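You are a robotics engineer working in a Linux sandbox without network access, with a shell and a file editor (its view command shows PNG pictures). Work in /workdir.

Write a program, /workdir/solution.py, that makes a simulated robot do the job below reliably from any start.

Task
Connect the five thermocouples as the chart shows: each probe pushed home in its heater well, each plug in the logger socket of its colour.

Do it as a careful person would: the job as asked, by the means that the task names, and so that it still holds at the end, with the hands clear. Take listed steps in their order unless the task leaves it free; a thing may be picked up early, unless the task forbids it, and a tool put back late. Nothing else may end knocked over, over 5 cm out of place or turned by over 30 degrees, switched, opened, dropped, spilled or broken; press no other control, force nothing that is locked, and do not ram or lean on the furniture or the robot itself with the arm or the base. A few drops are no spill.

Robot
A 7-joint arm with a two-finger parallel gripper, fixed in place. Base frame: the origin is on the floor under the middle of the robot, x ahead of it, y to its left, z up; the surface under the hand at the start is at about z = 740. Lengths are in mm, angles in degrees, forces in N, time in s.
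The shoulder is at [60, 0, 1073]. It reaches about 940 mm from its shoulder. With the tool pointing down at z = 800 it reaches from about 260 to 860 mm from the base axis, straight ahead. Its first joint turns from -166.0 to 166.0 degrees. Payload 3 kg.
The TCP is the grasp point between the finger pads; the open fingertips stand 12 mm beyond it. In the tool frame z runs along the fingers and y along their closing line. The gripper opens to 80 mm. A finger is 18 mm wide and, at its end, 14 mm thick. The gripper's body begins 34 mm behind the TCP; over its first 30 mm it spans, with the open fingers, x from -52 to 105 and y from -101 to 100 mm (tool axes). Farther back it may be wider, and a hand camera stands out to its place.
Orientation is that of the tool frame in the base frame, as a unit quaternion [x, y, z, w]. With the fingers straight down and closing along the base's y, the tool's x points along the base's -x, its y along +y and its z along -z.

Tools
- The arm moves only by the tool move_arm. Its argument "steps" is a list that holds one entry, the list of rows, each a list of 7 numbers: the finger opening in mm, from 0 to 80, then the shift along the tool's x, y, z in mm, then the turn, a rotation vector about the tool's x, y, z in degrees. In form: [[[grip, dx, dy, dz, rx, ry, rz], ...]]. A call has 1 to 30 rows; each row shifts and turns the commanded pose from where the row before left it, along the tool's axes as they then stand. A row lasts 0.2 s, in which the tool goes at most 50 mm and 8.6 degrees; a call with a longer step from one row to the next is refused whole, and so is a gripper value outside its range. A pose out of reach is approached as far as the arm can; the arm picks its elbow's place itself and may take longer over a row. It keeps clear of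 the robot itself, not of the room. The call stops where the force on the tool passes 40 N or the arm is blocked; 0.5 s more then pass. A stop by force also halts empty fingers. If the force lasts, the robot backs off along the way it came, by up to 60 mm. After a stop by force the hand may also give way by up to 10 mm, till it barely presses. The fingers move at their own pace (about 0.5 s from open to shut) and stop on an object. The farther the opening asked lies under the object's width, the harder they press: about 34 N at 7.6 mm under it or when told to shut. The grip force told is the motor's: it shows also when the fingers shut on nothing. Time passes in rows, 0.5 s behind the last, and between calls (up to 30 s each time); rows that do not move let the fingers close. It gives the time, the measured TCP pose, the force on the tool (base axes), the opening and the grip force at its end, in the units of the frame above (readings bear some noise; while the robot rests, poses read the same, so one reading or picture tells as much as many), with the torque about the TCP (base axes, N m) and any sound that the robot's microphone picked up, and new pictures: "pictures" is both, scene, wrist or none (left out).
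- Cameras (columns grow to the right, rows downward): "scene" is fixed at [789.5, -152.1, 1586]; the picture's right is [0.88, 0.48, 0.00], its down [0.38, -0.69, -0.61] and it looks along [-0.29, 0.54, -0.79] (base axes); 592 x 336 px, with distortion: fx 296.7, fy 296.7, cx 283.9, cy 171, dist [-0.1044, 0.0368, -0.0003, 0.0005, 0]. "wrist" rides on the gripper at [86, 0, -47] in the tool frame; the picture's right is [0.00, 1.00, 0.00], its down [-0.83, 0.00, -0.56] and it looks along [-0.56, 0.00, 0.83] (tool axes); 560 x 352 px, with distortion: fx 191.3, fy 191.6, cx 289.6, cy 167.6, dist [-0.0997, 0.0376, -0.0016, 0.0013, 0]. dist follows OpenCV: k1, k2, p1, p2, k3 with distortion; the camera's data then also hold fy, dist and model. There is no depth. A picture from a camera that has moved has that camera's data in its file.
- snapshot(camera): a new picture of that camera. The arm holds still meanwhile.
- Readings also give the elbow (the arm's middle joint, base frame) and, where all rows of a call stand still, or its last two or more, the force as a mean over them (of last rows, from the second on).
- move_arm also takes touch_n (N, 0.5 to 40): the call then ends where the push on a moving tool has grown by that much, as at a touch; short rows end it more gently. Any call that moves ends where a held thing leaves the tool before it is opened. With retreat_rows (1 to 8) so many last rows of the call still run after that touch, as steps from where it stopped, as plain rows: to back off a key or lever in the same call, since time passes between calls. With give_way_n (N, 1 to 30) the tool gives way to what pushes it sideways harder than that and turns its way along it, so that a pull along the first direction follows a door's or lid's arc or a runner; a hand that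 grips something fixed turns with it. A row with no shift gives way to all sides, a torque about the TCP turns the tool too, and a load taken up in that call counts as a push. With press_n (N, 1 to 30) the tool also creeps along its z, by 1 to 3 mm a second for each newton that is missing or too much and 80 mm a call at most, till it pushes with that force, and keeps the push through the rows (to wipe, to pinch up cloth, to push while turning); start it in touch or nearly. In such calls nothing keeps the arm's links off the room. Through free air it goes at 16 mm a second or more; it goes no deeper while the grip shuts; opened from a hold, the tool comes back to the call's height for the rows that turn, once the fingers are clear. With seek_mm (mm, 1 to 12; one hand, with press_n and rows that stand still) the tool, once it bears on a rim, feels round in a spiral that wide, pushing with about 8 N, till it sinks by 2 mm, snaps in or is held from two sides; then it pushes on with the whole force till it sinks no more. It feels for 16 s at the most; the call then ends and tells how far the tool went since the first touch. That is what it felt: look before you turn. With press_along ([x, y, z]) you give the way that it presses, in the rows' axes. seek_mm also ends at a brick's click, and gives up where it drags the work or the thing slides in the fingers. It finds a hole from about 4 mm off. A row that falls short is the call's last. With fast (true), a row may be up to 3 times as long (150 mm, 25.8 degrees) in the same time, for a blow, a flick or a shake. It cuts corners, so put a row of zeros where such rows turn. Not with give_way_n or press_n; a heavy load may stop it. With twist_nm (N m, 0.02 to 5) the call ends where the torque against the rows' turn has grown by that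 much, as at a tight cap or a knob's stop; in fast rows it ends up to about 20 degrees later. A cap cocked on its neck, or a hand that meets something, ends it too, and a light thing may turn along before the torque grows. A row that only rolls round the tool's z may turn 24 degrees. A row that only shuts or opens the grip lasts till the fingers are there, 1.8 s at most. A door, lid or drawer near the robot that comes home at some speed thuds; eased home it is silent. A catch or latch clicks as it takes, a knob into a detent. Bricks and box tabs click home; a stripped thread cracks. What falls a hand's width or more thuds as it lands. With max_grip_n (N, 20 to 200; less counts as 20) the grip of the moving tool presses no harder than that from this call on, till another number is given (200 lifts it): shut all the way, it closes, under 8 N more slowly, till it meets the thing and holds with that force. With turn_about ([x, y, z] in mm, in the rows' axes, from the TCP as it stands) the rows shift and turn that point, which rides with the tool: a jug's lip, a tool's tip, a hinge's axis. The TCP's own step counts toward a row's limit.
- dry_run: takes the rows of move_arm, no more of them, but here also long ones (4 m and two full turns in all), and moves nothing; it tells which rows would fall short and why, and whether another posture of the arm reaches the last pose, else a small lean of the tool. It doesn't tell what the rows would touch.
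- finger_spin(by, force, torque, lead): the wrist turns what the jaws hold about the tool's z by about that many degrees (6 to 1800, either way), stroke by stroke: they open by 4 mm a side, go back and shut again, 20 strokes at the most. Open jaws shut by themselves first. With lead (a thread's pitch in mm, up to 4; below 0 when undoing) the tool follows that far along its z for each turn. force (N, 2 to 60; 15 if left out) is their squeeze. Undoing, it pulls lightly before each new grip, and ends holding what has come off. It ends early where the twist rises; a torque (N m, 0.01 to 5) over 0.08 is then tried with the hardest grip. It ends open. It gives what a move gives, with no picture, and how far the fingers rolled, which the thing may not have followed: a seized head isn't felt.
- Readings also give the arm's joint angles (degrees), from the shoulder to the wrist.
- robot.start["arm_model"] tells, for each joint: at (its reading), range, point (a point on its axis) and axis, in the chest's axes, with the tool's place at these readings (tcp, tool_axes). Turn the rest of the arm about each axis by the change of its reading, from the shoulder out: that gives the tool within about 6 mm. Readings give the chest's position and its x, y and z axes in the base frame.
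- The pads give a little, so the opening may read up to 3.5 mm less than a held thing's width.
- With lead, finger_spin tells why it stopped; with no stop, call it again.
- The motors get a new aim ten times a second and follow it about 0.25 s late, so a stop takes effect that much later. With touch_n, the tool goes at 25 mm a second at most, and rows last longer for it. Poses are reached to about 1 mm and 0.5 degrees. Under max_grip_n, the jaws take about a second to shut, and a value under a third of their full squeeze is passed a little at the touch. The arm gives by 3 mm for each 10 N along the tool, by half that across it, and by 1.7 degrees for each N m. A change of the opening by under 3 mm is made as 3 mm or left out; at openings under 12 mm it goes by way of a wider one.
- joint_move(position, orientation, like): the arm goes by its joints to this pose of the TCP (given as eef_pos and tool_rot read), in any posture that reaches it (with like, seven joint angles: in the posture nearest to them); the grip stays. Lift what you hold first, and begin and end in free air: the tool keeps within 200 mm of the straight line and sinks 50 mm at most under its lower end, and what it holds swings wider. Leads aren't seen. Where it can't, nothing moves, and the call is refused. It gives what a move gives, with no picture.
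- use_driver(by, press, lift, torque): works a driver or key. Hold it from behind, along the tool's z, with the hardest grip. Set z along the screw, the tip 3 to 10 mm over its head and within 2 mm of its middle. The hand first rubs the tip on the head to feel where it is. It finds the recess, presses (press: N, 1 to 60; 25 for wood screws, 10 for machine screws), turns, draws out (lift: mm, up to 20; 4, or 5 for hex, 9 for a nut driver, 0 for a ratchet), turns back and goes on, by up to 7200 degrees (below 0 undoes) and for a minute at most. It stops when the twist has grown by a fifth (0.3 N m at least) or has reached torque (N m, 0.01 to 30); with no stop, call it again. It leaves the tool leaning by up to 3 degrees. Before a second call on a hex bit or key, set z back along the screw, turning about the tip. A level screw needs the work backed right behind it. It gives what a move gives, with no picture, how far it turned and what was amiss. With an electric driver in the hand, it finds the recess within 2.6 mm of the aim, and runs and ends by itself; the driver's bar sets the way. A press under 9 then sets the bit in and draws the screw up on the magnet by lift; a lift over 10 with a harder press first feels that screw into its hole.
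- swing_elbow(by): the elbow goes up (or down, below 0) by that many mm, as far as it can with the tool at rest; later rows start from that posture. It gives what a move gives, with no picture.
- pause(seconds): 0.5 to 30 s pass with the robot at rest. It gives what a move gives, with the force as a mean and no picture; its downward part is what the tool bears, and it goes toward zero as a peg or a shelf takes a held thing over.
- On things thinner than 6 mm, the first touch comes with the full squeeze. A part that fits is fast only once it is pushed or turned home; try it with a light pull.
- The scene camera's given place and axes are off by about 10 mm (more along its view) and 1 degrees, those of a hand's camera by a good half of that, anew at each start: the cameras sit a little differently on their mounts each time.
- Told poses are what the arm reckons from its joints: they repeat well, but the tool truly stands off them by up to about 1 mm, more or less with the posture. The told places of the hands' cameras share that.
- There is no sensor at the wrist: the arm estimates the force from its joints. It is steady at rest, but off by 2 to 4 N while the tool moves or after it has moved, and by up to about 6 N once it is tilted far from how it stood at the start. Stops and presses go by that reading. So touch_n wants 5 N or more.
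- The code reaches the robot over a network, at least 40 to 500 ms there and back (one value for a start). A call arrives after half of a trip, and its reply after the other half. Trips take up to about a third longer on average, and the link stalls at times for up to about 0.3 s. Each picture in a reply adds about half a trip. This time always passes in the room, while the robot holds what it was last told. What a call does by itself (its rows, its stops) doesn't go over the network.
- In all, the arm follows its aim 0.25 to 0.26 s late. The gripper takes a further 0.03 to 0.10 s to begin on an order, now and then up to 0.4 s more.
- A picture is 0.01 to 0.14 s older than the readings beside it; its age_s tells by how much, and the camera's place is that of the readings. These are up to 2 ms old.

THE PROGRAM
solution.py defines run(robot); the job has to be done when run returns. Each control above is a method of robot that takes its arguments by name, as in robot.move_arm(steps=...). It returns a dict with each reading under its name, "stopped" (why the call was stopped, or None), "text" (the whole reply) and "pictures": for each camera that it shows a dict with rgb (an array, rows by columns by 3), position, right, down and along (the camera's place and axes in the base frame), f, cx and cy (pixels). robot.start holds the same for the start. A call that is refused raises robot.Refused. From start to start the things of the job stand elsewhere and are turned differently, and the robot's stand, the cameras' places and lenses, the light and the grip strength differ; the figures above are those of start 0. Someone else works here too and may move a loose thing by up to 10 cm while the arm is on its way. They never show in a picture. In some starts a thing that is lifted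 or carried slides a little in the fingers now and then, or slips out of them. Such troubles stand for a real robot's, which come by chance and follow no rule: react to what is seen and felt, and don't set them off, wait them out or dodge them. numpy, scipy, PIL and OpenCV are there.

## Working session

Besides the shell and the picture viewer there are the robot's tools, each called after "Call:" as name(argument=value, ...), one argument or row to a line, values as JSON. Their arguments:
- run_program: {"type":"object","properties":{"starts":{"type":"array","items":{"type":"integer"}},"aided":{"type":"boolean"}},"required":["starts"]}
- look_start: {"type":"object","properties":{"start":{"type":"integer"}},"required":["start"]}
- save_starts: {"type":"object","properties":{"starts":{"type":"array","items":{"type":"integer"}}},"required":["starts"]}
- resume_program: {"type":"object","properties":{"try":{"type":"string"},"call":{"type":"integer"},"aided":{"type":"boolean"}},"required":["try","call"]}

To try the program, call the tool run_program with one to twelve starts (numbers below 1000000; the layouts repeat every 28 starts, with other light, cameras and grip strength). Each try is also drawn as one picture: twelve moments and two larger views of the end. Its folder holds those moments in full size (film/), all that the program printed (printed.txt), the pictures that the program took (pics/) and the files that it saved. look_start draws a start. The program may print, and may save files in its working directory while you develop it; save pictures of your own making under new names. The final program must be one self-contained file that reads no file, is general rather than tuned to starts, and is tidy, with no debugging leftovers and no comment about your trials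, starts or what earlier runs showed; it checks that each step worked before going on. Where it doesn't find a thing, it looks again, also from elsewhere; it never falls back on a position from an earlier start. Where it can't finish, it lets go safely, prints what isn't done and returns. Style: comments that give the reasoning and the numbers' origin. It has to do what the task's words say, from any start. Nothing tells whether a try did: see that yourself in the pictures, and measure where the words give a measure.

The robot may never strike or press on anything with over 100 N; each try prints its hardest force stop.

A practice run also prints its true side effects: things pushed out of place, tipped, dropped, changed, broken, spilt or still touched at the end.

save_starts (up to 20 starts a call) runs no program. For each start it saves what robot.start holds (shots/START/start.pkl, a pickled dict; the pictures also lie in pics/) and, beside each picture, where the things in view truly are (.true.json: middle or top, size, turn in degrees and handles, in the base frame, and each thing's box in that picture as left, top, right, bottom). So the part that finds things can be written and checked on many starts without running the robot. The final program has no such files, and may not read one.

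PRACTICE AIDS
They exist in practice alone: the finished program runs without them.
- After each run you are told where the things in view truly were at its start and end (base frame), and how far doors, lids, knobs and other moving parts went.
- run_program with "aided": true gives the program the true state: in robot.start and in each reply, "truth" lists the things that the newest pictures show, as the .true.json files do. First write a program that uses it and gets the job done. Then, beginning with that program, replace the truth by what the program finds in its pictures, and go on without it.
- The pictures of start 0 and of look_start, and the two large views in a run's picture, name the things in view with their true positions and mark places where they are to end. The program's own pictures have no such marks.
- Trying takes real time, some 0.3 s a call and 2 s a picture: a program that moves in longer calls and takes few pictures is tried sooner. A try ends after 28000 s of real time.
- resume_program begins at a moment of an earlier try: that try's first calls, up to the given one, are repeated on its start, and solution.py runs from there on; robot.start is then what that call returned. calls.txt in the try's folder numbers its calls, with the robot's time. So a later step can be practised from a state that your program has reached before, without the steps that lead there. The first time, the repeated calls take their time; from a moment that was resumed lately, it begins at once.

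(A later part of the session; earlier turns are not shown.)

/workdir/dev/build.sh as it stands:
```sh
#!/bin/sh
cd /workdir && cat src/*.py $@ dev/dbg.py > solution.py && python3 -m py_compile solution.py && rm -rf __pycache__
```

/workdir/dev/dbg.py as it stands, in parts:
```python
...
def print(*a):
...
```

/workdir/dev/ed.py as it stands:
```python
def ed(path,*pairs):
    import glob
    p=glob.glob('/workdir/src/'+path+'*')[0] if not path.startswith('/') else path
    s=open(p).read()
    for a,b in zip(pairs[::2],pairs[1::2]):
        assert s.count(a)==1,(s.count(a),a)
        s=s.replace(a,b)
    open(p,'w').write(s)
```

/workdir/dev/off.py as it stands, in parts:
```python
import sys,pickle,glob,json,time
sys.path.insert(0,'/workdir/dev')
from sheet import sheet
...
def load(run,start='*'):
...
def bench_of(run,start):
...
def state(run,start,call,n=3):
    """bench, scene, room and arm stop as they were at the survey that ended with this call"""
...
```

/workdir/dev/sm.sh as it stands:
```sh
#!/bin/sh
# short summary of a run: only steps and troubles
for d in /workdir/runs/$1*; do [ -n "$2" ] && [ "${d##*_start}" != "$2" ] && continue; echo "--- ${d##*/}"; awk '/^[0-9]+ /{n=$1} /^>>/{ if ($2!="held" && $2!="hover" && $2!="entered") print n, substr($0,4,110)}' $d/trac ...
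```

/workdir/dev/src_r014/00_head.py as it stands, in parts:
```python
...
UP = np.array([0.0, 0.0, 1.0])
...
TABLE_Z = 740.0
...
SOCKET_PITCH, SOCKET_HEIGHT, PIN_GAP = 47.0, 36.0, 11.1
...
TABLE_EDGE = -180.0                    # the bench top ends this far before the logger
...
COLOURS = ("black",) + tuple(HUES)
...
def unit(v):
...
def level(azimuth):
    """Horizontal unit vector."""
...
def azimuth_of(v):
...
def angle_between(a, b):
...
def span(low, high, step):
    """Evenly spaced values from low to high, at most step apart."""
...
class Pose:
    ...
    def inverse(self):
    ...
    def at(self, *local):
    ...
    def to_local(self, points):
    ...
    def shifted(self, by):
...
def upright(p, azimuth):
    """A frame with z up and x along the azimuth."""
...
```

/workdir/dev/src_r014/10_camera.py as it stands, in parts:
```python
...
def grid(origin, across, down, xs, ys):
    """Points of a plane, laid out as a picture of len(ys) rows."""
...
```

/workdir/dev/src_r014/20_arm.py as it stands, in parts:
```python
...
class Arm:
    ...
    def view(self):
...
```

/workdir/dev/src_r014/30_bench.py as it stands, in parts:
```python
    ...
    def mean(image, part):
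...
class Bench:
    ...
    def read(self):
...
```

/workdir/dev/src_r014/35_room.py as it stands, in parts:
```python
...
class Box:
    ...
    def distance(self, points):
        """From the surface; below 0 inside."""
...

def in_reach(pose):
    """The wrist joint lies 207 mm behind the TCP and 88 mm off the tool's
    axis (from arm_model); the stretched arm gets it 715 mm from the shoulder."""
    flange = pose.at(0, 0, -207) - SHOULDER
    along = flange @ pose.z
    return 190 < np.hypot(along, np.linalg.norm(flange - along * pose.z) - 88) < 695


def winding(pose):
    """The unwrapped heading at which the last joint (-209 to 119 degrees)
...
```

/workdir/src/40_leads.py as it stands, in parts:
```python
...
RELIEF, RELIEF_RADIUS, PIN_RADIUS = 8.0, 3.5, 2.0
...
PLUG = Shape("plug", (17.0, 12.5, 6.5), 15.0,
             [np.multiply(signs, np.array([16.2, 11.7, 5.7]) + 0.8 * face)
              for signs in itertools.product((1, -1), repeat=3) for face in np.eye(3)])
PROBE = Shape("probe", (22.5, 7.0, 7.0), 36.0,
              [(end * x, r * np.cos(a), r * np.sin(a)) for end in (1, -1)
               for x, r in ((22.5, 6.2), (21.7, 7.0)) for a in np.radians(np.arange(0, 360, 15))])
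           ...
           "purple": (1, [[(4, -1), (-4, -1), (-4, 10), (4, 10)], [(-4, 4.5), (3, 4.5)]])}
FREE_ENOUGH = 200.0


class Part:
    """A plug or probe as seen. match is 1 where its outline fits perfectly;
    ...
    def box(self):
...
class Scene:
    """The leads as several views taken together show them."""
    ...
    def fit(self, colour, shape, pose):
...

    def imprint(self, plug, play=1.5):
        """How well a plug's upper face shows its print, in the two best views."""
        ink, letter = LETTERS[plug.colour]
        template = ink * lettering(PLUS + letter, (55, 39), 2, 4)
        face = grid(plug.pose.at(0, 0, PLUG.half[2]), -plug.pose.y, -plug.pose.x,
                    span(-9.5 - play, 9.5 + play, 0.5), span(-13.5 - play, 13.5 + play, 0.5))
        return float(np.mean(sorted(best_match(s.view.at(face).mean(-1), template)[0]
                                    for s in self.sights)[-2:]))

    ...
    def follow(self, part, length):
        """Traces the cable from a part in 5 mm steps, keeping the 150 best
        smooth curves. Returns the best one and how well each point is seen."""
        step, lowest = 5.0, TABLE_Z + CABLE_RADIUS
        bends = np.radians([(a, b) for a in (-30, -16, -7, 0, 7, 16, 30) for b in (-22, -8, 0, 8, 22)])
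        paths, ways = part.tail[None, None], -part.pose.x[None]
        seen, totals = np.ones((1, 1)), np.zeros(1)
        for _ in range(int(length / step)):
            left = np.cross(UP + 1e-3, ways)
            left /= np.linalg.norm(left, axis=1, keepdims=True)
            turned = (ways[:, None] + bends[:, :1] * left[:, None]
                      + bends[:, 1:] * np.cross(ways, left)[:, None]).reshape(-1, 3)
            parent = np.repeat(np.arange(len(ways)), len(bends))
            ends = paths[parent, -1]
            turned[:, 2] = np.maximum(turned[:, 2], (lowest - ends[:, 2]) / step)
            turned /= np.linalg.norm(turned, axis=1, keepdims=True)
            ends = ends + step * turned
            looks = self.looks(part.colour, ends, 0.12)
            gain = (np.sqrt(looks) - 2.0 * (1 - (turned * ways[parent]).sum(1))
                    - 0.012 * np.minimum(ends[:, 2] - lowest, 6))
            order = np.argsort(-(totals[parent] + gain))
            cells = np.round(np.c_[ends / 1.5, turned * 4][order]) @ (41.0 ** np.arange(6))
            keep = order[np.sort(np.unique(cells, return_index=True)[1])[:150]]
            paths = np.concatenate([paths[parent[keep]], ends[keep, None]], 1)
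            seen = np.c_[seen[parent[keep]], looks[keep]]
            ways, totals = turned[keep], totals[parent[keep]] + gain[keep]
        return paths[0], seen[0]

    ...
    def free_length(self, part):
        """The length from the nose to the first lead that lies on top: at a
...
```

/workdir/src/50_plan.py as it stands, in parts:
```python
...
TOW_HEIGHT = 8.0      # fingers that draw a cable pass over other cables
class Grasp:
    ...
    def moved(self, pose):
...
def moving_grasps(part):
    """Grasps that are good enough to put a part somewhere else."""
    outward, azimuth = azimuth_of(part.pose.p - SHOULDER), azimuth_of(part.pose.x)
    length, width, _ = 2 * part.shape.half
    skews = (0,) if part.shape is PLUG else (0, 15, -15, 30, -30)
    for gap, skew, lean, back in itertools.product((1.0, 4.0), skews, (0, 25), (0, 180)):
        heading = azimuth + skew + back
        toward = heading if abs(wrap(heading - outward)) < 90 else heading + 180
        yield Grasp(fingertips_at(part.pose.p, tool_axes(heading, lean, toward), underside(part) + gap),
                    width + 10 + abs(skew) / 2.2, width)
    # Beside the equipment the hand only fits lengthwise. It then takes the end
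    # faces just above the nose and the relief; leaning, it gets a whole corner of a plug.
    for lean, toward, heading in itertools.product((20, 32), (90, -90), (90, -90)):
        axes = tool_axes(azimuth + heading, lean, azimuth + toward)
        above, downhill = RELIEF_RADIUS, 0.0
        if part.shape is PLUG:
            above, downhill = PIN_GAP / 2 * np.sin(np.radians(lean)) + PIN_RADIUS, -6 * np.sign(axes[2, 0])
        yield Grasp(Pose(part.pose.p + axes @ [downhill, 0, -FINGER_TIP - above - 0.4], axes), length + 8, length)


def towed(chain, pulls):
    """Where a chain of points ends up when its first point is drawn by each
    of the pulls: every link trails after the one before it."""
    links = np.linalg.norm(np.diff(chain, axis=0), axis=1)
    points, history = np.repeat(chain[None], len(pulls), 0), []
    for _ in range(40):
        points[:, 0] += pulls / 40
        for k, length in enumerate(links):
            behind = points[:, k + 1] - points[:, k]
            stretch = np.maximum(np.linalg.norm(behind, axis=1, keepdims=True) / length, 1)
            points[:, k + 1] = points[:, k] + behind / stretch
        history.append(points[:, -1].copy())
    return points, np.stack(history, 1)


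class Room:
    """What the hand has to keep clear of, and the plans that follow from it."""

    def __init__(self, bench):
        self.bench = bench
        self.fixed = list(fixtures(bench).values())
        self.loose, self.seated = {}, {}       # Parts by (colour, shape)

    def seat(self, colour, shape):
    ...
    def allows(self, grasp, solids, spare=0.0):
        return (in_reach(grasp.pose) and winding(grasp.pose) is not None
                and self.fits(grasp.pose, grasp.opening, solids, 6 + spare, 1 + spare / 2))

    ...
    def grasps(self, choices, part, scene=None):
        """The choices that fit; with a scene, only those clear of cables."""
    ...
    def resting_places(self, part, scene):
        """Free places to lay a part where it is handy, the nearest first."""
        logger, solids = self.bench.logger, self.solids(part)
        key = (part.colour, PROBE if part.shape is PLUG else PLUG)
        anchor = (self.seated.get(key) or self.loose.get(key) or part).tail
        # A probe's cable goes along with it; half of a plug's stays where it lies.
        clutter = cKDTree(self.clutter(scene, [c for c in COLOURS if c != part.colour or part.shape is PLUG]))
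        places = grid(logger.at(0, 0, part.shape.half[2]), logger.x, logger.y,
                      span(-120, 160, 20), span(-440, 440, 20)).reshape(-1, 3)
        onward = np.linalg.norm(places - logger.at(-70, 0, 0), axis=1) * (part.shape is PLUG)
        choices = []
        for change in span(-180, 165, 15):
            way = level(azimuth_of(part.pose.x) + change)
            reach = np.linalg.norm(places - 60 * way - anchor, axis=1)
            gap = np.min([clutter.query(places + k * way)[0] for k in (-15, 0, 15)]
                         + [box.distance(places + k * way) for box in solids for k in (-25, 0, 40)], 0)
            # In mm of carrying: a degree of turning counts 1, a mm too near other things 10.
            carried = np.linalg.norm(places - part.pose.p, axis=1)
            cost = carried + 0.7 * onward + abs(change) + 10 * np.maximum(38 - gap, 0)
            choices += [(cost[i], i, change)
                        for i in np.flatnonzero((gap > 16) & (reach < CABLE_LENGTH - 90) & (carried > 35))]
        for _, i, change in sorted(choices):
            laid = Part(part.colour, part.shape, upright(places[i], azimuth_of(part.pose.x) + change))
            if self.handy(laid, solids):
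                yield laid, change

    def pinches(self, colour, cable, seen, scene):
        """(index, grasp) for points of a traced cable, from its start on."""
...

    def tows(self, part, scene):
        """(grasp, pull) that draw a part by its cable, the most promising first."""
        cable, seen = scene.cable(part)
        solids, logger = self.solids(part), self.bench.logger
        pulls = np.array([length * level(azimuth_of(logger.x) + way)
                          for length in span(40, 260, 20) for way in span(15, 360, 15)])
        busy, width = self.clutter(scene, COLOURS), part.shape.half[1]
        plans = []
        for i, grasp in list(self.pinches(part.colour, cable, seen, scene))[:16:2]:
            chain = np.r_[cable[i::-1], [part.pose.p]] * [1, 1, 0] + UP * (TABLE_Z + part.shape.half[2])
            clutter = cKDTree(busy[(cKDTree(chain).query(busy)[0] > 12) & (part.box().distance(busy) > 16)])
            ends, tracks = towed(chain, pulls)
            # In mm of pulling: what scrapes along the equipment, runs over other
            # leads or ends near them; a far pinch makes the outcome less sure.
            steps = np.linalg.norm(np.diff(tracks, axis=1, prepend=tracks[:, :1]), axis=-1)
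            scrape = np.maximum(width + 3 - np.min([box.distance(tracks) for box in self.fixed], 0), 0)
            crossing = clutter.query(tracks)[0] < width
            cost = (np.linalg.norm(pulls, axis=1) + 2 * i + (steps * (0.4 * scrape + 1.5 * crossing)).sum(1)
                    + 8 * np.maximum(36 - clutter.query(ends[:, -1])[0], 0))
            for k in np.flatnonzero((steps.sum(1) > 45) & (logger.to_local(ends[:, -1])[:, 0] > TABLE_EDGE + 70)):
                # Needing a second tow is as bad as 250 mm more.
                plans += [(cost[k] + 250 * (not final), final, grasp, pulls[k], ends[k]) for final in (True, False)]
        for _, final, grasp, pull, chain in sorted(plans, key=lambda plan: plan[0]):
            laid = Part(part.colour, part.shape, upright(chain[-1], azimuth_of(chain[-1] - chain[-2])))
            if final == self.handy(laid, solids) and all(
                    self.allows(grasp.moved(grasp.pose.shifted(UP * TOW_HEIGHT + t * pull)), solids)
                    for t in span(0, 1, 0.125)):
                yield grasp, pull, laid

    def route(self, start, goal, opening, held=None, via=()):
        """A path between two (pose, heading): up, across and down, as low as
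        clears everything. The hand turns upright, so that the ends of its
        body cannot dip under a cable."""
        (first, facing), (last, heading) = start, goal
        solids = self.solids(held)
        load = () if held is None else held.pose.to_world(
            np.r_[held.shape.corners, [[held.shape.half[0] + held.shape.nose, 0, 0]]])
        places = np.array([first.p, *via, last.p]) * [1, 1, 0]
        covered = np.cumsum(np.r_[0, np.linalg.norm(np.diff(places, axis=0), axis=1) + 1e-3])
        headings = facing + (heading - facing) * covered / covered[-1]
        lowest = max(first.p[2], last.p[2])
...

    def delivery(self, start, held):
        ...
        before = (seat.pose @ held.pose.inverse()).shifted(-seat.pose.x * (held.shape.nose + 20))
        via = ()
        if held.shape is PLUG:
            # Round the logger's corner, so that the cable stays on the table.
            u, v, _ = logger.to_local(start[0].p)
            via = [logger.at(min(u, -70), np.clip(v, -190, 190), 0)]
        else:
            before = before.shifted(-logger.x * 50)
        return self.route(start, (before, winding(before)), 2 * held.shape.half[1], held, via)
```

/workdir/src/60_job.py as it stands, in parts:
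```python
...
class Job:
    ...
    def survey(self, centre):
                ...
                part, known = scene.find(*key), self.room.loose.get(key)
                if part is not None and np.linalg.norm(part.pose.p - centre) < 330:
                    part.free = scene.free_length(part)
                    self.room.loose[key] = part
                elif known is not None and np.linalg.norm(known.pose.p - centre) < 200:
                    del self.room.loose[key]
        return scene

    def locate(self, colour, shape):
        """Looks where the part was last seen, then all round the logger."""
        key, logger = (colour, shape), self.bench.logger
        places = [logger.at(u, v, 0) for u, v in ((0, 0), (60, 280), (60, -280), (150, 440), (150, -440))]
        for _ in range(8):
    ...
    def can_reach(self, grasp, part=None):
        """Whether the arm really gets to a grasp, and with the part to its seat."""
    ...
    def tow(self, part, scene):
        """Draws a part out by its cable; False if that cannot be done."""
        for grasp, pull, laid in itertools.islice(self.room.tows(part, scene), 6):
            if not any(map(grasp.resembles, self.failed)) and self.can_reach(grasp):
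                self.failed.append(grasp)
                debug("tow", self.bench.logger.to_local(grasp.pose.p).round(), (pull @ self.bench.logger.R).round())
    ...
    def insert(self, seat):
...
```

```bash
cd /workdir/dev; python3 - <<'E'
import sys; sys.path.insert(0,'/workdir/dev')
from off import *
def is_cord(self, part):
    flanks = grid(part.pose.p, part.pose.x, np.cross(UP, part.pose.x), span(-14, 14, 2), np.array([-4.0, 4.0]))
    shades = np.log(0.05 + np.median([s.view.at(flanks, s.rgb).mean(-1) for s in self.sights], 2))
    if part.colour=='black' and part.shape is PROBE: print('   ',self.bench.logger.to_local(part.pose.p).round(),round(part.match,2),np.ptp(shades,axis=1).round(2),'as plug',round(self.fit('black',PLUG,part.pose).match,2))
    return False
Scene.is_cord=is_cord
for st,c in ((11,117),(2,110),(4,165),(5,154),(4,12),(2,12),(7,324),(8,480),(0,249)):
    print(st,c); L,b,sc,room,here,p=state(14,st,c)
E
```

```text
11 117
2 110
    [ 17. 229.   7.] 0.64 [0.37 0.51 0.44] as plug 0.46
4 165
    [  0. 262.   7.] 0.72 [0.39 0.56 0.48] as plug 0.47
5 154
4 12
    [154. 236.   7.] 0.71 [0.36 0.47 0.  ] as plug 0.3
2 12
    [ 58. 225.   7.] 0.62 [0.4  0.63 0.  ] as plug 0.28
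7 324
    [140. 156.   4.] 0.64 [0.78 0.45 0.6 ] as plug 0.54
8 480
    [ 313. -253.    7.] 0.74 [0.78 0.91 0.78] as plug 0.56
0 249
    [-33. 231.   7.] 0.77 [0.29 0.52 0.42] as plug 0.39
```

```bash
cd /workdir/dev; python3 - <<'E'
import sys; sys.path.insert(0,'/workdir/dev')
from off import *
def is_cord(self, part):
    if part.colour=='black' and part.shape is PROBE:
        out=[]
        for x in (-31,0,31):
            g = grid(part.pose.p, part.pose.x, np.cross(UP, part.pose.x), x+span(-3, 3, 1), span(-9,9,1))
            out.append(np.median([s.view.at(g, s.rgb).max(-1).min(0) for s in self.sights], 1))
        print('   ',self.bench.logger.to_local(part.pose.p).round(),round(part.match,2),(np.maximum(out[0],out[2])/(out[1]+1e-3)).round(2))
    return False
Scene.is_cord=is_cord
for st,c in ((2,110),(4,165),(4,12),(2,12),(0,249),(5,278),(3,278),(1,253),(11,246),(4,22),(4,208),(6,228),(6,22),(7,22),(8,22),(9,22),(10,22),(7,324),(7,337),(8,475),(8,480),(5,198),(5,203)):
    print(st,c,end=''); L,b,sc,room,here,p=state(14,st,c)
E
```

```text
2 110    [ 17. 229.   7.] 0.64 [3.24 3.31 2.78]
4 165    [  0. 262.   7.] 0.72 [3.47 3.24 2.73]
4 12    [154. 236.   7.] 0.71 [2.36 3.18 0.  ]
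2 12    [ 58. 225.   7.] 0.62 [3.42 3.12 0.  ]
0 249    [-33. 231.   7.] 0.77 [3.12 3.27 2.7 ]
5 278    [-38. 224.   7.] 0.89 [2.81 2.37 2.33]
3 278    [-22. 208.   7.] 0.87 [2.56 2.19 2.86]
1 253    [-18. 166.   7.] 0.88 [2.29 2.08 2.27]
11 246    [-52. 235.   7.] 0.84 [2.22 3.06 2.53]
4 22    [154. 237.   7.] 0.88 [2.76 2.11 2.6 ]
4 208    [-20. 220.   7.] 0.58 [2.42 2.69 2.95]
6 228    [-25. 207.   7.] 0.65 [2.81 2.23 2.73]
6 22    [ -1. 180.   7.] 0.53 [3.7  0.   4.89]
7 22    [ 77. 228.   7.] 0.89 [2.73 2.06 2.68]
8 22    [-27. 232.   7.] 0.9 [2.48 2.27 2.19]
9 22    [-56. 156.   7.] 0.86 [2.26 2.1  2.33]
10 22    [ 19. 228.   7.] 0.91 [2.78 2.55 2.49]
7 324    [140. 156.   4.] 0.64 [1.29 0.98 0.99]
7 337    [130. 156.   3.] 0.68 [1.   0.94 1.21]
8 475    [ 263. -212.    3.] 0.62 [1.52 0.98 1.98]
8 480    [ 313. -253.    7.] 0.74 [0.96 1.06 0.91]
5 198    [ 213. -121.   16.] 0.52 [3.91 2.75 2.42]
5 203    [ 217. -115.    3.] 0.51 [4.98 2.68 2.69]
```

```bash
cd /workdir/dev; python3 - <<'E'
from ed import ed
s=open('/workdir/src/40_leads.py').read()
a=s.index('    def is_cord'); b=s.index('    def imprint')
s=s[:a]+'''    def is_cord(self, part):
        """A mains cord with a shadow beside it fills a black probe's outline,
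        but it runs on as dark at both ends; a metal tip is over twice as bright."""
        band = grid(part.pose.p, part.pose.x, np.cross(UP, part.pose.x), span(-31, 31, 31), span(-9, 9, 1))
        back, body, front = 0.01 + np.array([s.view.at(band, s.rgb).max(-1).min(0) for s in self.sights]).T
        return part.colour == "black" and part.match < 0.8 and np.median(np.maximum(back, front) / body) < 1.75

'''+s[b:]
open('/workdir/src/40_leads.py','w').write(s)
ed('60','''                if part is not None and np.linalg.norm(part.pose.p - centre) < 330:
                    part.free = scene.free_length(part)
                    self.room.loose[key] = part
                elif known is not None and np.linalg.norm(known.pose.p - centre) < 200:
                    del self.room.loose[key]
''','''                if known is not None and np.linalg.norm(known.pose.p - centre) < 200:
                    del self.room.loose[key]
                # A poor match does not oust what was seen somewhere else.
                if (part is not None and np.linalg.norm(part.pose.p - centre) < 330
                        and (part.match > 0.65 or key not in self.room.loose)):
                    part.free = scene.free_length(part)
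                    self.room.loose[key] = part
''')
ed('35','def in_reach(pose):','def in_reach(pose, spare=20.0):','- 88) < 695','- 88) < 715 - spare')
ed('50','return (in_reach(grasp.pose) and','return (in_reach(grasp.pose, 10 + 2 * spare) and','itertools.product((20, 32), (90, -90), (90, -90))','itertools.product((20, 32, 10, 2), (90, -90), (90, -90))',
'''        above, downhill = RELIEF_RADIUS, 0.0
        if part.shape is PLUG:
            above, downhill = PIN_GAP / 2 * np.sin(np.radians(lean)) + PIN_RADIUS, -6 * np.sign(axes[2, 0])
''','''        above, downhill = RELIEF_RADIUS, 0.0
        if part.shape is PLUG:
            above = max(above, PIN_GAP / 2 * np.sin(np.radians(lean)) + PIN_RADIUS)
            downhill = -6 * np.sign(axes[2, 0])
''','carried + 0.7 * onward','carried + 0.3 * onward')
E
cat > t15.py <<'E'
from off import *
import types
# feasibility of plug grasps on all layouts, from the true places
LG=pickle.load(open('loggers.pkl','rb')); _,b0=bench_of(14,0)
for st in range(28):
    T=[t for c in('scene','wrist') for t in json.load(open(glob.glob(f'/workdir/shots/{st}/pics/*{c}.true.json')[0]))['things']]
    if st<12: b=bench_of(14,st)[1]
    else:
        lg=upright(LG[st,'wrist'][0],45); rel=b0.logger.inverse()
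        b=types.SimpleNamespace(logger=lg,heater=lg@rel@b0.heater,chart=lg@rel@b0.chart,socket_of=b0.socket_of,well_of=b0.well_of)
    room=Room(b); c=None
    for t in T:
        if 'lead' in t['name']: c=t['name'].split()[0]
        elif 'thermocouple' in t['name']:
            sh=PLUG if 'plug' in t['name'] else PROBE; P=upright(t['centre'],t['yaw']+90)
            room.loose.setdefault((c,sh),Part(c,sh,P.shifted(-P.x*(sh.nose-RELIEF)/2+UP*(740+sh.half[2]-P.p[2]))))
    out=[]
    for (c,sh),p in room.loose.items():
        if sh is PLUG and not list(room.grasps(working_grasps,p)):
            G=list(room.grasps(moving_grasps,p)); u,v,_=b.logger.to_local(p.pose.p)
            out.append('%s(%d,%d,%d):%s'%(c,u,v,azimuth_of(p.pose.x)-45,[(int(g.width),round(angle_between(g.pose.z,-UP))) for g in G[:2]]))
    print(st,len(room.loose),*out)
E
python3 t15.py
```

```text
0 10 black(17,191,24):[(34, 20), (34, 20)] purple(135,-192,-38):[(34, 20), (34, 20)]
1 10 purple(106,-204,-5):[(34, 20), (34, 20)]
2 10 black(64,181,-1):[(34, 20), (34, 20)] purple(146,-188,-12):[]
3 10 yellow(93,-316,14):[(34, 32)] black(-10,166,6):[(34, 20), (34, 20)] blue(184,255,-27):[] purple(44,-187,-19):[(34, 20), (34, 20)]
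4 10 yellow(126,-327,38):[(25, 25), (25, 25)] black(154,191,-7):[(34, 2), (34, 2)]
5 10 black(114,176,12):[(34, 20), (34, 20)]
6 10 black(0,188,16):[(34, 20), (34, 20)] purple(52,-180,11):[(34, 20), (34, 20)] orange(157,214,-17):[(34, 20), (34, 10)]
7 10 black(79,184,-8):[(34, 20), (34, 32)]
8 10 blue(232,245,35):[] purple(151,-213,6):[(34, 20), (34, 20)]
9 10 black(-25,123,34):[(34, 20), (34, 20)] purple(54,-196,-21):[(34, 20), (34, 20)]
10 10 black(33,185,11):[(34, 20), (34, 20)] purple(28,-199,-18):[(34, 20), (34, 20)]
11 10 black(0,186,33):[(34, 20), (34, 20)] purple(84,-182,-19):[(34, 20), (34, 20)] orange(158,209,-10):[(34, 10)]
12 10 black(13,172,7):[(34, 20), (34, 20)] purple(131,-216,20):[(34, 20), (34, 10)] orange(124,211,-9):[(34, 20), (34, 10)]
13 10 black(107,203,-10):[(34, 10)] purple(32,-174,1):[(34, 20), (34, 20)]
14 10 black(121,182,16):[(34, 20), (34, 20)] purple(122,-218,-32):[(34, 20), (34, 20)]
15 10 purple(116,-193,25):[] orange(138,222,21):[]
16 10 yellow(201,-223,-3):[] purple(42,-174,-14):[(34, 20), (34, 20)] orange(211,280,-5):[(25, 25), (25, 25)]
17 10 black(82,183,-5):[(34, 20), (34, 20)] purple(116,-199,-15):[(34, 2), (34, 2)]
18 10 blue(229,232,33):[(25, 25), (25, 25)] purple(82,-183,12):[(34, 20), (34, 20)]
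19 10 purple(23,-193,-9):[(34, 20), (34, 20)]
20 10 black(-13,191,10):[(34, 20), (34, 20)] purple(58,-188,14):[(34, 20), (34, 20)] orange(133,196,-4):[(34, 20), (34, 20)]
21 10 black(0,229,21):[(34, 20), (34, 20)] purple(-41,-139,-27):[(34, 20), (34, 20)]
22 10 black(48,180,-1):[(34, 20), (34, 32)]
23 10 purple(71,-195,11):[(34, 20), (34, 20)]
24 10 black(-11,191,8):[(34, 20), (34, 32)]
25 10 black(91,215,-4):[(34, 20), (34, 20)] purple(91,-184,16):[(34, 20), (34, 20)]
26 10 black(38,184,-1):[(34, 20), (34, 32)] purple(97,-175,-14):[(34, 20), (34, 20)]
27 10 yellow(58,-312,35):[(25, 25), (25, 25)] black(55,194,-20):[(34, 20), (34, 10)] purple(79,-203,23):[(34, 2), (34, 2)] orange(170,250,-21):[(25, 25), (25, 25)]
```

```bash
cd /workdir/dev; python3 - <<'E'
from ed import ed
s=open('/workdir/src/50_plan.py').read()
a=s.index('def towed'); b=s.index('class Room')
s=s[:a]+s[b:]
a=s.index('    def tows'); b=s.index('    def route')
s=s[:a]+'''    def tows(self, part, scene):
        """(grasp, pull, outcome) that draw a part by its cable, the most promising
        first. The pulls are nearly straight, as a cable drawn sideways springs back."""
        cable, seen = scene.cable(part)
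        solids, logger, start = self.solids(part), self.bench.logger, part.pose.p
        clutter, width = cKDTree(self.clutter(scene, set(COLOURS) - {part.colour})), part.shape.half[1]
        plans = []
        for i, grasp in list(self.pinches(part.colour, cable, seen, scene))[:16:2]:
            for veer, length in itertools.product(span(-30, 30, 10), span(40, 180, 20)):
                pull = length * level(azimuth_of(cable[i] - start) + veer)
                way = (cable[i] + pull - start) * [1, 1, 0]
                travel = np.linalg.norm(way) - TRACE_STEP * i - np.linalg.norm(part.tail - start)
                track = start + np.outer(span(0, travel, 5), unit(way))
                if (travel > 40 and logger.to_local(track[-1])[0] > TABLE_EDGE + 70
                        and logger.to_local(start + way)[0] > TABLE_EDGE - 20):
                    # In mm of pulling: what scrapes along the equipment, runs over other
                    # leads or ends near them; a far pinch makes the outcome less sure.
                    scrape = np.maximum(width + 5 - np.min([box.distance(track) for box in self.fixed], 0), 0)
                    gaps = clutter.query(track)[0]
                    cost = (length + 2 * (i + abs(veer)) + 2 * scrape.sum() + 8 * (gaps < width).sum()
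                            + 8 * max(30 - gaps[-1], 0))
                    laid = Part(part.colour, part.shape, upright(
                        track[-1] * [1, 1, 0] + UP * (TABLE_Z + part.shape.half[2]), azimuth_of(-way)))
                    # Needing a second tow is as bad as 250 mm more.
                    plans += [(cost + 250 * (not final), final, grasp, pull, laid) for final in (True, False)]
        for _, final, grasp, pull, laid in sorted(plans, key=lambda plan: plan[0]):
            if (not final or any(self.allows(g, self.fixed, 6) for g in moving_grasps(laid))) and all(
                    self.allows(grasp.moved(grasp.pose.shifted(UP * TOW_HEIGHT + t * pull)), solids)
                    for t in span(0, 1, 0.125)):
                yield grasp, pull, laid

'''+s[b:]
open('/workdir/src/50_plan.py','w').write(s)
ed('40','step, lowest = 5.0, TABLE_Z','step, lowest = TRACE_STEP, TABLE_Z','FREE_ENOUGH = 200.0\n','FREE_ENOUGH = 200.0\nTRACE_STEP = 5.0\n','in 5 mm steps','step by step')
ed('50','''        via = ()
        if held.shape is PLUG:
            # Round the logger's corner, so that the cable stays on the table.
            u, v, _ = logger.to_local(start[0].p)
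            via = [logger.at(min(u, -70), np.clip(v, -190, 190), 0)]
        else:
            before = before.shifted(-logger.x * 50)
        return self.route(start, (before, winding(before)), 2 * held.shape.half[1], held, via)
''','''        if held.shape is PROBE:
            before = before.shifted(-logger.x * 50)
        return self.route(start, (before, winding(before)), 2 * held.shape.half[1], held)
''','held=None, via=()):','held=None):','''        places = np.array([first.p, *via, last.p]) * [1, 1, 0]
''','''        # A plug goes round the logger's corner, so that its cable stays on the table.
        (u, v, _), (_, bound, _) = self.bench.logger.to_local([first.p, last.p])
        corner = self.bench.logger.at(-70, np.clip(v, -190, 190), 0)
        rounding = held is not None and held.shape is PLUG and u > -70 and abs(bound) < min(abs(v), 190)
        places = np.array([first.p] + [corner] * bool(rounding) + [last.p]) * [1, 1, 0]
''')
ed('60','''        for grasp, pull, laid in itertools.islice(self.room.tows(part, scene), 6):
            if not any(map(grasp.resembles, self.failed)) and self.can_reach(grasp):
''','''        plans = (plan for plan in self.room.tows(part, scene) if not any(map(plan[0].resembles, self.failed)))
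        for grasp, pull, laid in itertools.islice(plans, 6):
            if self.can_reach(grasp):
''')
E
./build.sh; ./sm.sh 014 2 | grep -m2 "== purple"; ./sm.sh 014 3 | grep -m1 "== blue";  ./sm.sh 014 8 | grep -m1 "== blue"; python3 t9.py 14:2:46 14:3:70
```

```text
45 == purple plug [146 -189 6] -12 0.89 free 200.0 T[0 0 0] t90
58 == purple plug [114 -185 6] -15 0.88 free 200.0 T[0 0 -1] t90
69 == blue plug [184 254 6] -27 0.83 free 200.0 T[0 1 0] t90
63 == blue plug [234 247 6] 36 0.87 free 200.0 T[-2 0 0] t90
14:2:46 purple plug [ 146. -189.    6.] -12 free 200.0 imp 0.93
  direct 0
  tow [ -48. -146.   12.] [-59.  13.   0.] -> [  89. -176.    6.] -12 False
  tow [ -68. -150.   12.] [-59.  11.   0.] -> [  90. -179.    6.] -10 False
  tow [ -48. -146.   12.] [-55.  23.   0.] -> [  90. -174.    6.] -15 False
  0.5s
14:3:70 blue plug [184. 254.   6.] -27 free 200.0 imp 0.92
  direct 0
  tow [ 95. 301.  12.] [-53.  28.   0.] -> [131. 282.   6.] -27 False
  tow [ 76. 307.  12.] [-54.  27.   0.] -> [130. 281.   6.] -26 False
  tow [ 58. 316.  12.] [-54.  26.   0.] -> [130. 281.   6.] -26 False
  0.5s
```

Call:
run_program(
  starts=[0,1,2,3,4,6,7,8],
  aided=true,
)

```text
start 0: the program ran to its end; ended at 739 s after 271 calls; force stops 0; side effects: none; picture: runs/018_start0/film.png
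truly, at the start (base frame, mm): yellow thermocouple lead middle [704.0, 56.0, 742.0]; thermocouple plug middle [730.0, 189.0, 746.0], turned -20.0 degrees; thermocouple probe middle [773.0, 179.0, 747.0], turned -20.0 degrees; black thermocouple lead middle [280.0, 407.0, 742.0]; thermocouple plug middle [349.0, 525.0, 746.0], turned -21.0 degrees; thermocouple probe middle [310.0, 546.0, 747.0], turned -21.0 degrees; blue thermocouple lead middle [120.0, 615.0, 742.0]; thermocouple plug middle [231.0, 693.0, 746.0], turned -46.0 degrees; thermocouple probe middle [204.0, 728.0, 747.0], turned -46.0 degrees; purple thermocouple lead middle [586.0, 265.0, 742.0]; thermocouple plug middle [706.0, 335.0, 746.0], turned -83.0 degrees; thermocouple probe middle [716.0, 292.0, 747.0], turned -83.0 degrees; orange thermocouple lead middle [155.0, 481.0, 742.0]; thermocouple plug middle [254.0, 575.0, 746.0], turned -37.0 degrees; thermocouple probe middle [222.0, 605.0, 747.0], turned -37.0 degrees
truly, at the end (base frame, mm): yellow thermocouple lead middle [497.0, 386.0, 814.0]; thermocouple plug middle [396.0, 430.0, 776.0], turned -45.0 degrees; thermocouple probe middle [597.0, 439.0, 837.0], turned 137.0 degrees; black thermocouple lead middle [426.0, 495.0, 797.0]; thermocouple plug middle [429.0, 397.0, 776.0], turned -45.0 degrees; thermocouple probe middle [508.0, 529.0, 837.0], turned 136.0 degrees; blue thermocouple lead middle [514.0, 404.0, 825.0]; thermocouple plug middle [462.0, 364.0, 776.0], turned -45.0 degrees; thermocouple probe middle [627.0, 410.0, 837.0], turned 141.0 degrees; purple thermocouple lead middle [526.0, 372.0, 816.0]; thermocouple plug middle [496.0, 331.0, 776.0], turned -45.0 degrees; thermocouple probe middle [538.0, 499.0, 837.0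], turned 165.0 degrees; orange thermocouple lead middle [499.0, 382.0, 817.0]; thermocouple plug middle [529.0, 298.0, 776.0], turned -45.0 degrees; thermocouple probe middle [568.0, 469.0, 837.0], turned 134.0 degrees
>> seated 10 {} real 1143

start 1: the program ran to its end; ended at 798 s after 278 calls; force stops 0; side effects: none; picture: runs/018_start1/film.png
truly, at the start (base frame, mm): yellow thermocouple lead middle [569.0, 83.0, 742.0]; thermocouple plug middle [610.0, 213.0, 746.0], turned -27.0 degrees; thermocouple probe middle [652.0, 198.0, 747.0], turned -27.0 degrees; black thermocouple lead middle [151.0, 481.0, 741.0]; thermocouple plug middle [271.0, 547.0, 746.0], turned -52.0 degrees; thermocouple probe middle [247.0, 585.0, 747.0], turned -52.0 degrees; blue thermocouple lead middle [99.0, 676.0, 742.0]; thermocouple plug middle [200.0, 766.0, 746.0], turned -39.0 degrees; thermocouple probe middle [169.0, 798.0, 747.0], turned -39.0 degrees; purple thermocouple lead middle [533.0, 274.0, 742.0]; thermocouple plug middle [623.0, 376.0, 746.0], turned -50.0 degrees; thermocouple probe middle [655.0, 345.0, 747.0], turned -50.0 degrees; orange thermocouple lead middle [246.0, 667.0, 742.0]; thermocouple plug middle [339.0, 769.0, 746.0], turned -29.0 degrees; thermocouple probe middle [303.0, 795.0, 747.0], turned -29.0 degrees
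truly, at the end (base frame, mm): yellow thermocouple lead middle [427.0, 448.0, 813.0]; thermocouple plug middle [325.0, 501.0, 776.0], turned -45.0 degrees; thermocouple probe middle [527.0, 510.0, 837.0], turned 131.0 degrees; black thermocouple lead middle [356.0, 565.0, 797.0]; thermocouple plug middle [359.0, 468.0, 776.0], turned -45.0 degrees; thermocouple probe middle [438.0, 599.0, 837.0], turned 135.0 degrees; blue thermocouple lead middle [446.0, 465.0, 826.0]; thermocouple plug middle [392.0, 435.0, 776.0], turned -45.0 degrees; thermocouple probe middle [557.0, 480.0, 837.0], turned 138.0 degrees; purple thermocouple lead middle [393.0, 501.0, 822.0]; thermocouple plug middle [425.0, 401.0, 776.0], turned -45.0 degrees; thermocouple probe middle [467.0, 569.0, 837.0], turned 135.0 degrees; orange thermocouple lead middle [432.0, 476.0, 822.0]; thermocouple plug middle [458.0, 368.0, 776.0], turned -45.0 degrees; thermocouple probe middle [497.0, 540.0, 837.0], turned -125.0 degrees
>> seated 10 {} real 1234

start 2: the program ran to its end; ended at 938 s after 329 calls; force stops 0; side effects: none; picture: runs/018_start2/film.png
truly, at the start (base frame, mm): yellow thermocouple lead middle [776.0, 121.0, 742.0]; thermocouple plug middle [821.0, 250.0, 746.0], turned -29.0 degrees; thermocouple probe middle [862.0, 233.0, 747.0], turned -29.0 degrees; black thermocouple lead middle [350.0, 470.0, 742.0]; thermocouple plug middle [462.0, 549.0, 746.0], turned -46.0 degrees; thermocouple probe middle [434.0, 584.0, 747.0], turned -46.0 degrees; blue thermocouple lead middle [139.0, 640.0, 742.0]; thermocouple plug middle [271.0, 675.0, 746.0], turned -66.0 degrees; thermocouple probe middle [258.0, 717.0, 747.0], turned -66.0 degrees;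 purple thermocouple lead middle [681.0, 254.0, 742.0]; thermocouple plug middle [782.0, 345.0, 746.0], turned -57.0 degrees; thermocouple probe middle [810.0, 311.0, 747.0], turned -57.0 degrees; orange thermocouple lead middle [286.0, 629.0, 742.0]; thermocouple plug middle [420.0, 649.0, 746.0], turned -75.0 degrees; thermocouple probe middle [414.0, 693.0, 747.0], turned -75.0 degrees
truly, at the end (base frame, mm): yellow thermocouple lead middle [568.0, 384.0, 816.0]; thermocouple plug middle [467.0, 430.0, 776.0], turned -45.0 degrees; thermocouple probe middle [668.0, 439.0, 837.0], turned 134.0 degrees; black thermocouple lead middle [496.0, 495.0, 798.0]; thermocouple plug middle [500.0, 397.0, 776.0], turned -45.0 degrees; thermocouple probe middle [579.0, 528.0, 837.0], turned 136.0 degrees; blue thermocouple lead middle [580.0, 391.0, 829.0]; thermocouple plug middle [533.0, 364.0, 776.0], turned -45.0 degrees; thermocouple probe middle [698.0, 410.0, 837.0], turned -125.0 degrees; purple thermocouple lead middle [535.0, 431.0, 822.0]; thermocouple plug middle [567.0, 331.0, 776.0], turned -45.0 degrees; thermocouple probe middle [609.0, 499.0, 837.0], turned 136.0 degrees; orange thermocouple lead middle [572.0, 388.0, 821.0]; thermocouple plug middle [600.0, 297.0, 776.0], turned -45.0 degrees; thermocouple probe middle [638.0, 469.0, 837.0], turned 144.0 degrees
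>> seated 10 {} real 1337

start 3: the program ran to its end; ended at 1252 s after 421 calls; force stops 0; side effects: none; picture: runs/018_start3/film.png
truly, at the start (base frame, mm): yellow thermocouple lead middle [821.0, 126.0, 742.0]; thermocouple plug middle [870.0, 254.0, 746.0], turned -30.0 degrees; thermocouple probe middle [910.0, 236.0, 747.0], turned -30.0 degrees; black thermocouple lead middle [352.0, 429.0, 742.0]; thermocouple plug middle [454.0, 520.0, 746.0], turned -39.0 degrees; thermocouple probe middle [423.0, 552.0, 747.0], turned -39.0 degrees; blue thermocouple lead middle [394.0, 699.0, 742.0]; thermocouple plug middle [529.0, 719.0, 746.0], turned -72.0 degrees; thermocouple probe middle [521.0, 762.0, 747.0], turned -72.0 degrees; purple thermocouple lead middle [634.0, 228.0, 742.0]; thermocouple plug middle [745.0, 308.0, 746.0], turned -64.0 degrees; thermocouple probe middle [769.0, 270.0, 747.0], turned -64.0 degrees; orange thermocouple lead middle [204.0, 548.0, 740.0]; thermocouple plug middle [335.0, 587.0, 746.0], turned -64.0 degrees; thermocouple probe middle [320.0, 629.0, 747.0], turned -64.0 degrees
truly, at the end (base frame, mm): yellow thermocouple lead middle [608.0, 419.0, 816.0]; thermocouple plug middle [503.0, 465.0, 776.0], turned -45.0 degrees; thermocouple probe middle [704.0, 474.0, 837.0], turned 137.0 degrees; black thermocouple lead middle [532.0, 530.0, 797.0]; thermocouple plug middle [536.0, 432.0, 776.0], turned -45.0 degrees; thermocouple probe middle [615.0, 564.0, 837.0], turned 136.0 degrees; blue thermocouple lead middle [597.0, 456.0, 823.0]; thermocouple plug middle [569.0, 399.0, 776.0], turned -45.0 degrees; thermocouple probe middle [733.0, 445.0, 837.0], turned 141.0 degrees;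 purple thermocouple lead middle [573.0, 475.0, 826.0]; thermocouple plug middle [602.0, 366.0, 776.0], turned -45.0 degrees; thermocouple probe middle [644.0, 534.0, 837.0], turned -170.0 degrees; orange thermocouple lead middle [593.0, 441.0, 815.0]; thermocouple plug middle [635.0, 333.0, 776.0], turned -45.0 degrees; thermocouple probe middle [674.0, 504.0, 837.0], turned 164.0 degrees
>> seated 10 {} real 1868

start 4: the program ran to its end; ended at 931 s after 358 calls; force stops 0; side effects: none; picture: runs/018_start4/film.png
truly, at the start (base frame, mm): yellow thermocouple lead middle [834.0, 134.0, 742.0]; thermocouple plug middle [828.0, 270.0, 746.0], turned -7.0 degrees; thermocouple probe middle [872.0, 270.0, 747.0], turned -7.0 degrees; black thermocouple lead middle [364.0, 590.0, 742.0]; thermocouple plug middle [483.0, 656.0, 746.0], turned -52.0 degrees; thermocouple probe middle [460.0, 694.0, 747.0], turned -52.0 degrees; blue thermocouple lead middle [183.0, 630.0, 743.0]; thermocouple plug middle [282.0, 723.0, 746.0], turned -41.0 degrees; thermocouple probe middle [251.0, 755.0, 747.0], turned -37.0 degrees; purple thermocouple lead middle [522.0, 159.0, 740.0]; thermocouple plug middle [624.0, 249.0, 746.0], turned -58.0 degrees; thermocouple probe middle [652.0, 215.0, 747.0], turned -58.0 degrees; orange thermocouple lead middle [211.0, 583.0, 743.0]; thermocouple plug middle [336.0, 644.0, 746.0], turned -57.0 degrees; thermocouple probe middle [311.0, 677.0, 747.0], turned -53.0 degrees
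truly, at the end (base frame, mm): yellow thermocouple lead middle [532.0, 422.0, 817.0]; thermocouple plug middle [432.0, 465.0, 776.0], turned -43.0 degrees; thermocouple probe middle [633.0, 475.0, 837.0], turned 135.0 degrees; black thermocouple lead middle [453.0, 528.0, 805.0]; thermocouple plug middle [465.0, 433.0, 776.0], turned -45.0 degrees; thermocouple probe middle [543.0, 564.0, 837.0], turned 135.0 degrees; blue thermocouple lead middle [517.0, 438.0, 813.0]; thermocouple plug middle [498.0, 400.0, 776.0], turned -45.0 degrees; thermocouple probe middle [662.0, 445.0, 837.0], turned 71.0 degrees; purple thermocouple lead middle [500.0, 468.0, 823.0]; thermocouple plug middle [531.0, 366.0, 776.0], turned -45.0 degrees; thermocouple probe middle [573.0, 534.0, 837.0], turned 135.0 degrees; orange thermocouple lead middle [482.0, 394.0, 808.0]; thermocouple plug middle [564.0, 333.0, 776.0], turned -45.0 degrees; thermocouple probe middle [369.0, 514.0, 752.0], turned -153.0 degrees
>> seated 9 {} real 1408

start 6: the program ran to its end; ended at 1084 s after 357 calls; force stops 0; side effects: none; picture: runs/018_start6/film.png
truly, at the start (base frame, mm): yellow thermocouple lead middle [710.0, 232.0, 742.0]; thermocouple plug middle [806.0, 332.0, 746.0], turned -58.0 degrees; thermocouple probe middle [833.0, 297.0, 747.0], turned -58.0 degrees; black thermocouple lead middle [256.0, 401.0, 742.0]; thermocouple plug middle [340.0, 510.0, 746.0], turned -29.0 degrees; thermocouple probe middle [304.0, 535.0, 747.0], turned -29.0 degrees; blue thermocouple lead middle [215.0, 701.0, 742.0]; thermocouple plug middle [335.0, 766.0, 746.0], turned -53.0 degrees; thermocouple probe middle [312.0, 804.0, 747.0], turned -53.0 degrees; purple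 thermocouple lead middle [581.0, 162.0, 742.0]; thermocouple plug middle [638.0, 286.0, 746.0], turned -34.0 degrees; thermocouple probe middle [677.0, 266.0, 747.0], turned -34.0 degrees; orange thermocouple lead middle [306.0, 594.0, 742.0]; thermocouple plug middle [435.0, 638.0, 746.0], turned -62.0 degrees; thermocouple probe middle [419.0, 679.0, 747.0], turned -62.0 degrees
truly, at the end (base frame, mm): yellow thermocouple lead middle [501.0, 385.0, 817.0]; thermocouple plug middle [396.0, 431.0, 776.0], turned -45.0 degrees; thermocouple probe middle [597.0, 439.0, 837.0], turned 105.0 degrees; black thermocouple lead middle [313.0, 329.0, 746.0]; thermocouple plug middle [429.0, 397.0, 776.0], turned -45.0 degrees; thermocouple probe middle [372.0, 467.0, 747.0], turned -27.0 degrees; blue thermocouple lead middle [517.0, 396.0, 824.0]; thermocouple plug middle [462.0, 364.0, 776.0], turned -45.0 degrees; thermocouple probe middle [627.0, 410.0, 837.0], turned 139.0 degrees; purple thermocouple lead middle [468.0, 431.0, 823.0]; thermocouple plug middle [496.0, 331.0, 776.0], turned -45.0 degrees; thermocouple probe middle [538.0, 499.0, 837.0], turned 136.0 degrees; orange thermocouple lead middle [504.0, 390.0, 820.0]; thermocouple plug middle [529.0, 297.0, 776.0], turned -45.0 degrees; thermocouple probe middle [568.0, 469.0, 837.0], turned 139.0 degrees
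>> seated 9 {} real 1409

start 7: the program ran to its end; ended at 771 s after 283 calls; force stops 0; side effects: none; picture: runs/018_start7/film.png
truly, at the start (base frame, mm): yellow thermocouple lead middle [627.0, 31.0, 744.0]; thermocouple plug middle [731.0, 118.0, 746.0], turned -58.0 degrees; thermocouple probe middle [760.0, 84.0, 747.0], turned -60.0 degrees; black thermocouple lead middle [280.0, 425.0, 743.0]; thermocouple plug middle [400.0, 490.0, 746.0], turned -53.0 degrees; thermocouple probe middle [377.0, 528.0, 747.0], turned -50.0 degrees; blue thermocouple lead middle [301.0, 618.0, 742.0]; thermocouple plug middle [428.0, 674.0, 746.0], turned -43.0 degrees; thermocouple probe middle [400.0, 708.0, 747.0], turned -43.0 degrees; purple thermocouple lead middle [594.0, 27.0, 744.0]; thermocouple plug middle [604.0, 161.0, 746.0], turned -17.0 degrees; thermocouple probe middle [649.0, 158.0, 747.0], turned -15.0 degrees; orange thermocouple lead middle [234.0, 447.0, 743.0]; thermocouple plug middle [320.0, 554.0, 746.0], turned -33.0 degrees; thermocouple probe middle [283.0, 578.0, 747.0], turned -26.0 degrees
truly, at the end (base frame, mm): yellow thermocouple lead middle [494.0, 315.0, 814.0]; thermocouple plug middle [396.0, 360.0, 776.0], turned -45.0 degrees; thermocouple probe middle [597.0, 368.0, 837.0], turned 133.0 degrees; black thermocouple lead middle [467.0, 362.0, 829.0]; thermocouple plug middle [430.0, 326.0, 776.0], turned -45.0 degrees; thermocouple probe middle [508.0, 457.0, 837.0], turned -46.0 degrees; blue thermocouple lead middle [521.0, 320.0, 824.0]; thermocouple plug middle [463.0, 293.0, 776.0], turned -45.0 degrees; thermocouple probe middle [627.0, 339.0, 837.0], turned 137.0 degrees; purple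 thermocouple lead middle [483.0, 332.0, 827.0]; thermocouple plug middle [496.0, 260.0, 776.0], turned -45.0 degrees; thermocouple probe middle [538.0, 428.0, 837.0], turned 136.0 degrees; orange thermocouple lead middle [492.0, 317.0, 820.0]; thermocouple plug middle [529.0, 227.0, 776.0], turned -45.0 degrees; thermocouple probe middle [568.0, 398.0, 837.0], turned 130.0 degrees
>> seated 10 {} real 1294

start 8: the program ran to its end; ended at 1760 s after 667 calls; force stops 1, the hardest at 43 N; side effects: none; picture: runs/018_start8/film.png
truly, at the start (base frame, mm): yellow thermocouple lead middle [579.0, 107.0, 742.0]; thermocouple plug middle [600.0, 242.0, 746.0], turned -18.0 degrees; thermocouple probe middle [643.0, 233.0, 747.0], turned -18.0 degrees; black thermocouple lead middle [152.0, 487.0, 742.0]; thermocouple plug middle [262.0, 573.0, 746.0], turned -56.0 degrees; thermocouple probe middle [228.0, 599.0, 747.0], turned -44.0 degrees; blue thermocouple lead middle [283.0, 725.0, 747.0]; thermocouple plug middle [391.0, 787.0, 746.0], turned -10.0 degrees; thermocouple probe middle [349.0, 799.0, 747.0], turned -10.0 degrees; purple thermocouple lead middle [586.0, 294.0, 742.0]; thermocouple plug middle [662.0, 405.0, 746.0], turned -39.0 degrees; thermocouple probe middle [699.0, 381.0, 747.0], turned -39.0 degrees; orange thermocouple lead middle [149.0, 608.0, 742.0]; thermocouple plug middle [246.0, 703.0, 746.0], turned -38.0 degrees; thermocouple probe middle [214.0, 734.0, 747.0], turned -36.0 degrees
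truly, at the end (base frame, mm): yellow thermocouple lead middle [434.0, 456.0, 818.0]; thermocouple plug middle [325.0, 501.0, 776.0], turned -44.0 degrees; thermocouple probe middle [527.0, 510.0, 837.0], turned 135.0 degrees; black thermocouple lead middle [255.0, 357.0, 659.0]; thermocouple plug middle [358.0, 468.0, 776.0], turned -45.0 degrees; thermocouple probe middle [236.0, 338.0, 426.0], turned 91.0 degrees; blue thermocouple lead middle [257.0, 360.0, 671.0]; thermocouple plug middle [392.0, 435.0, 776.0], turned -46.0 degrees; thermocouple probe middle [225.0, 347.0, 447.0], turned 47.0 degrees; purple thermocouple lead middle [443.0, 456.0, 810.0]; thermocouple plug middle [425.0, 402.0, 776.0], turned -45.0 degrees; thermocouple probe middle [467.0, 569.0, 837.0], turned 136.0 degrees; orange thermocouple lead middle [422.0, 474.0, 820.0]; thermocouple plug middle [457.0, 366.0, 776.0], turned -45.0 degrees; thermocouple probe middle [497.0, 540.0, 837.0], turned 2.0 degrees
>> seated 8 {} real 2537
```

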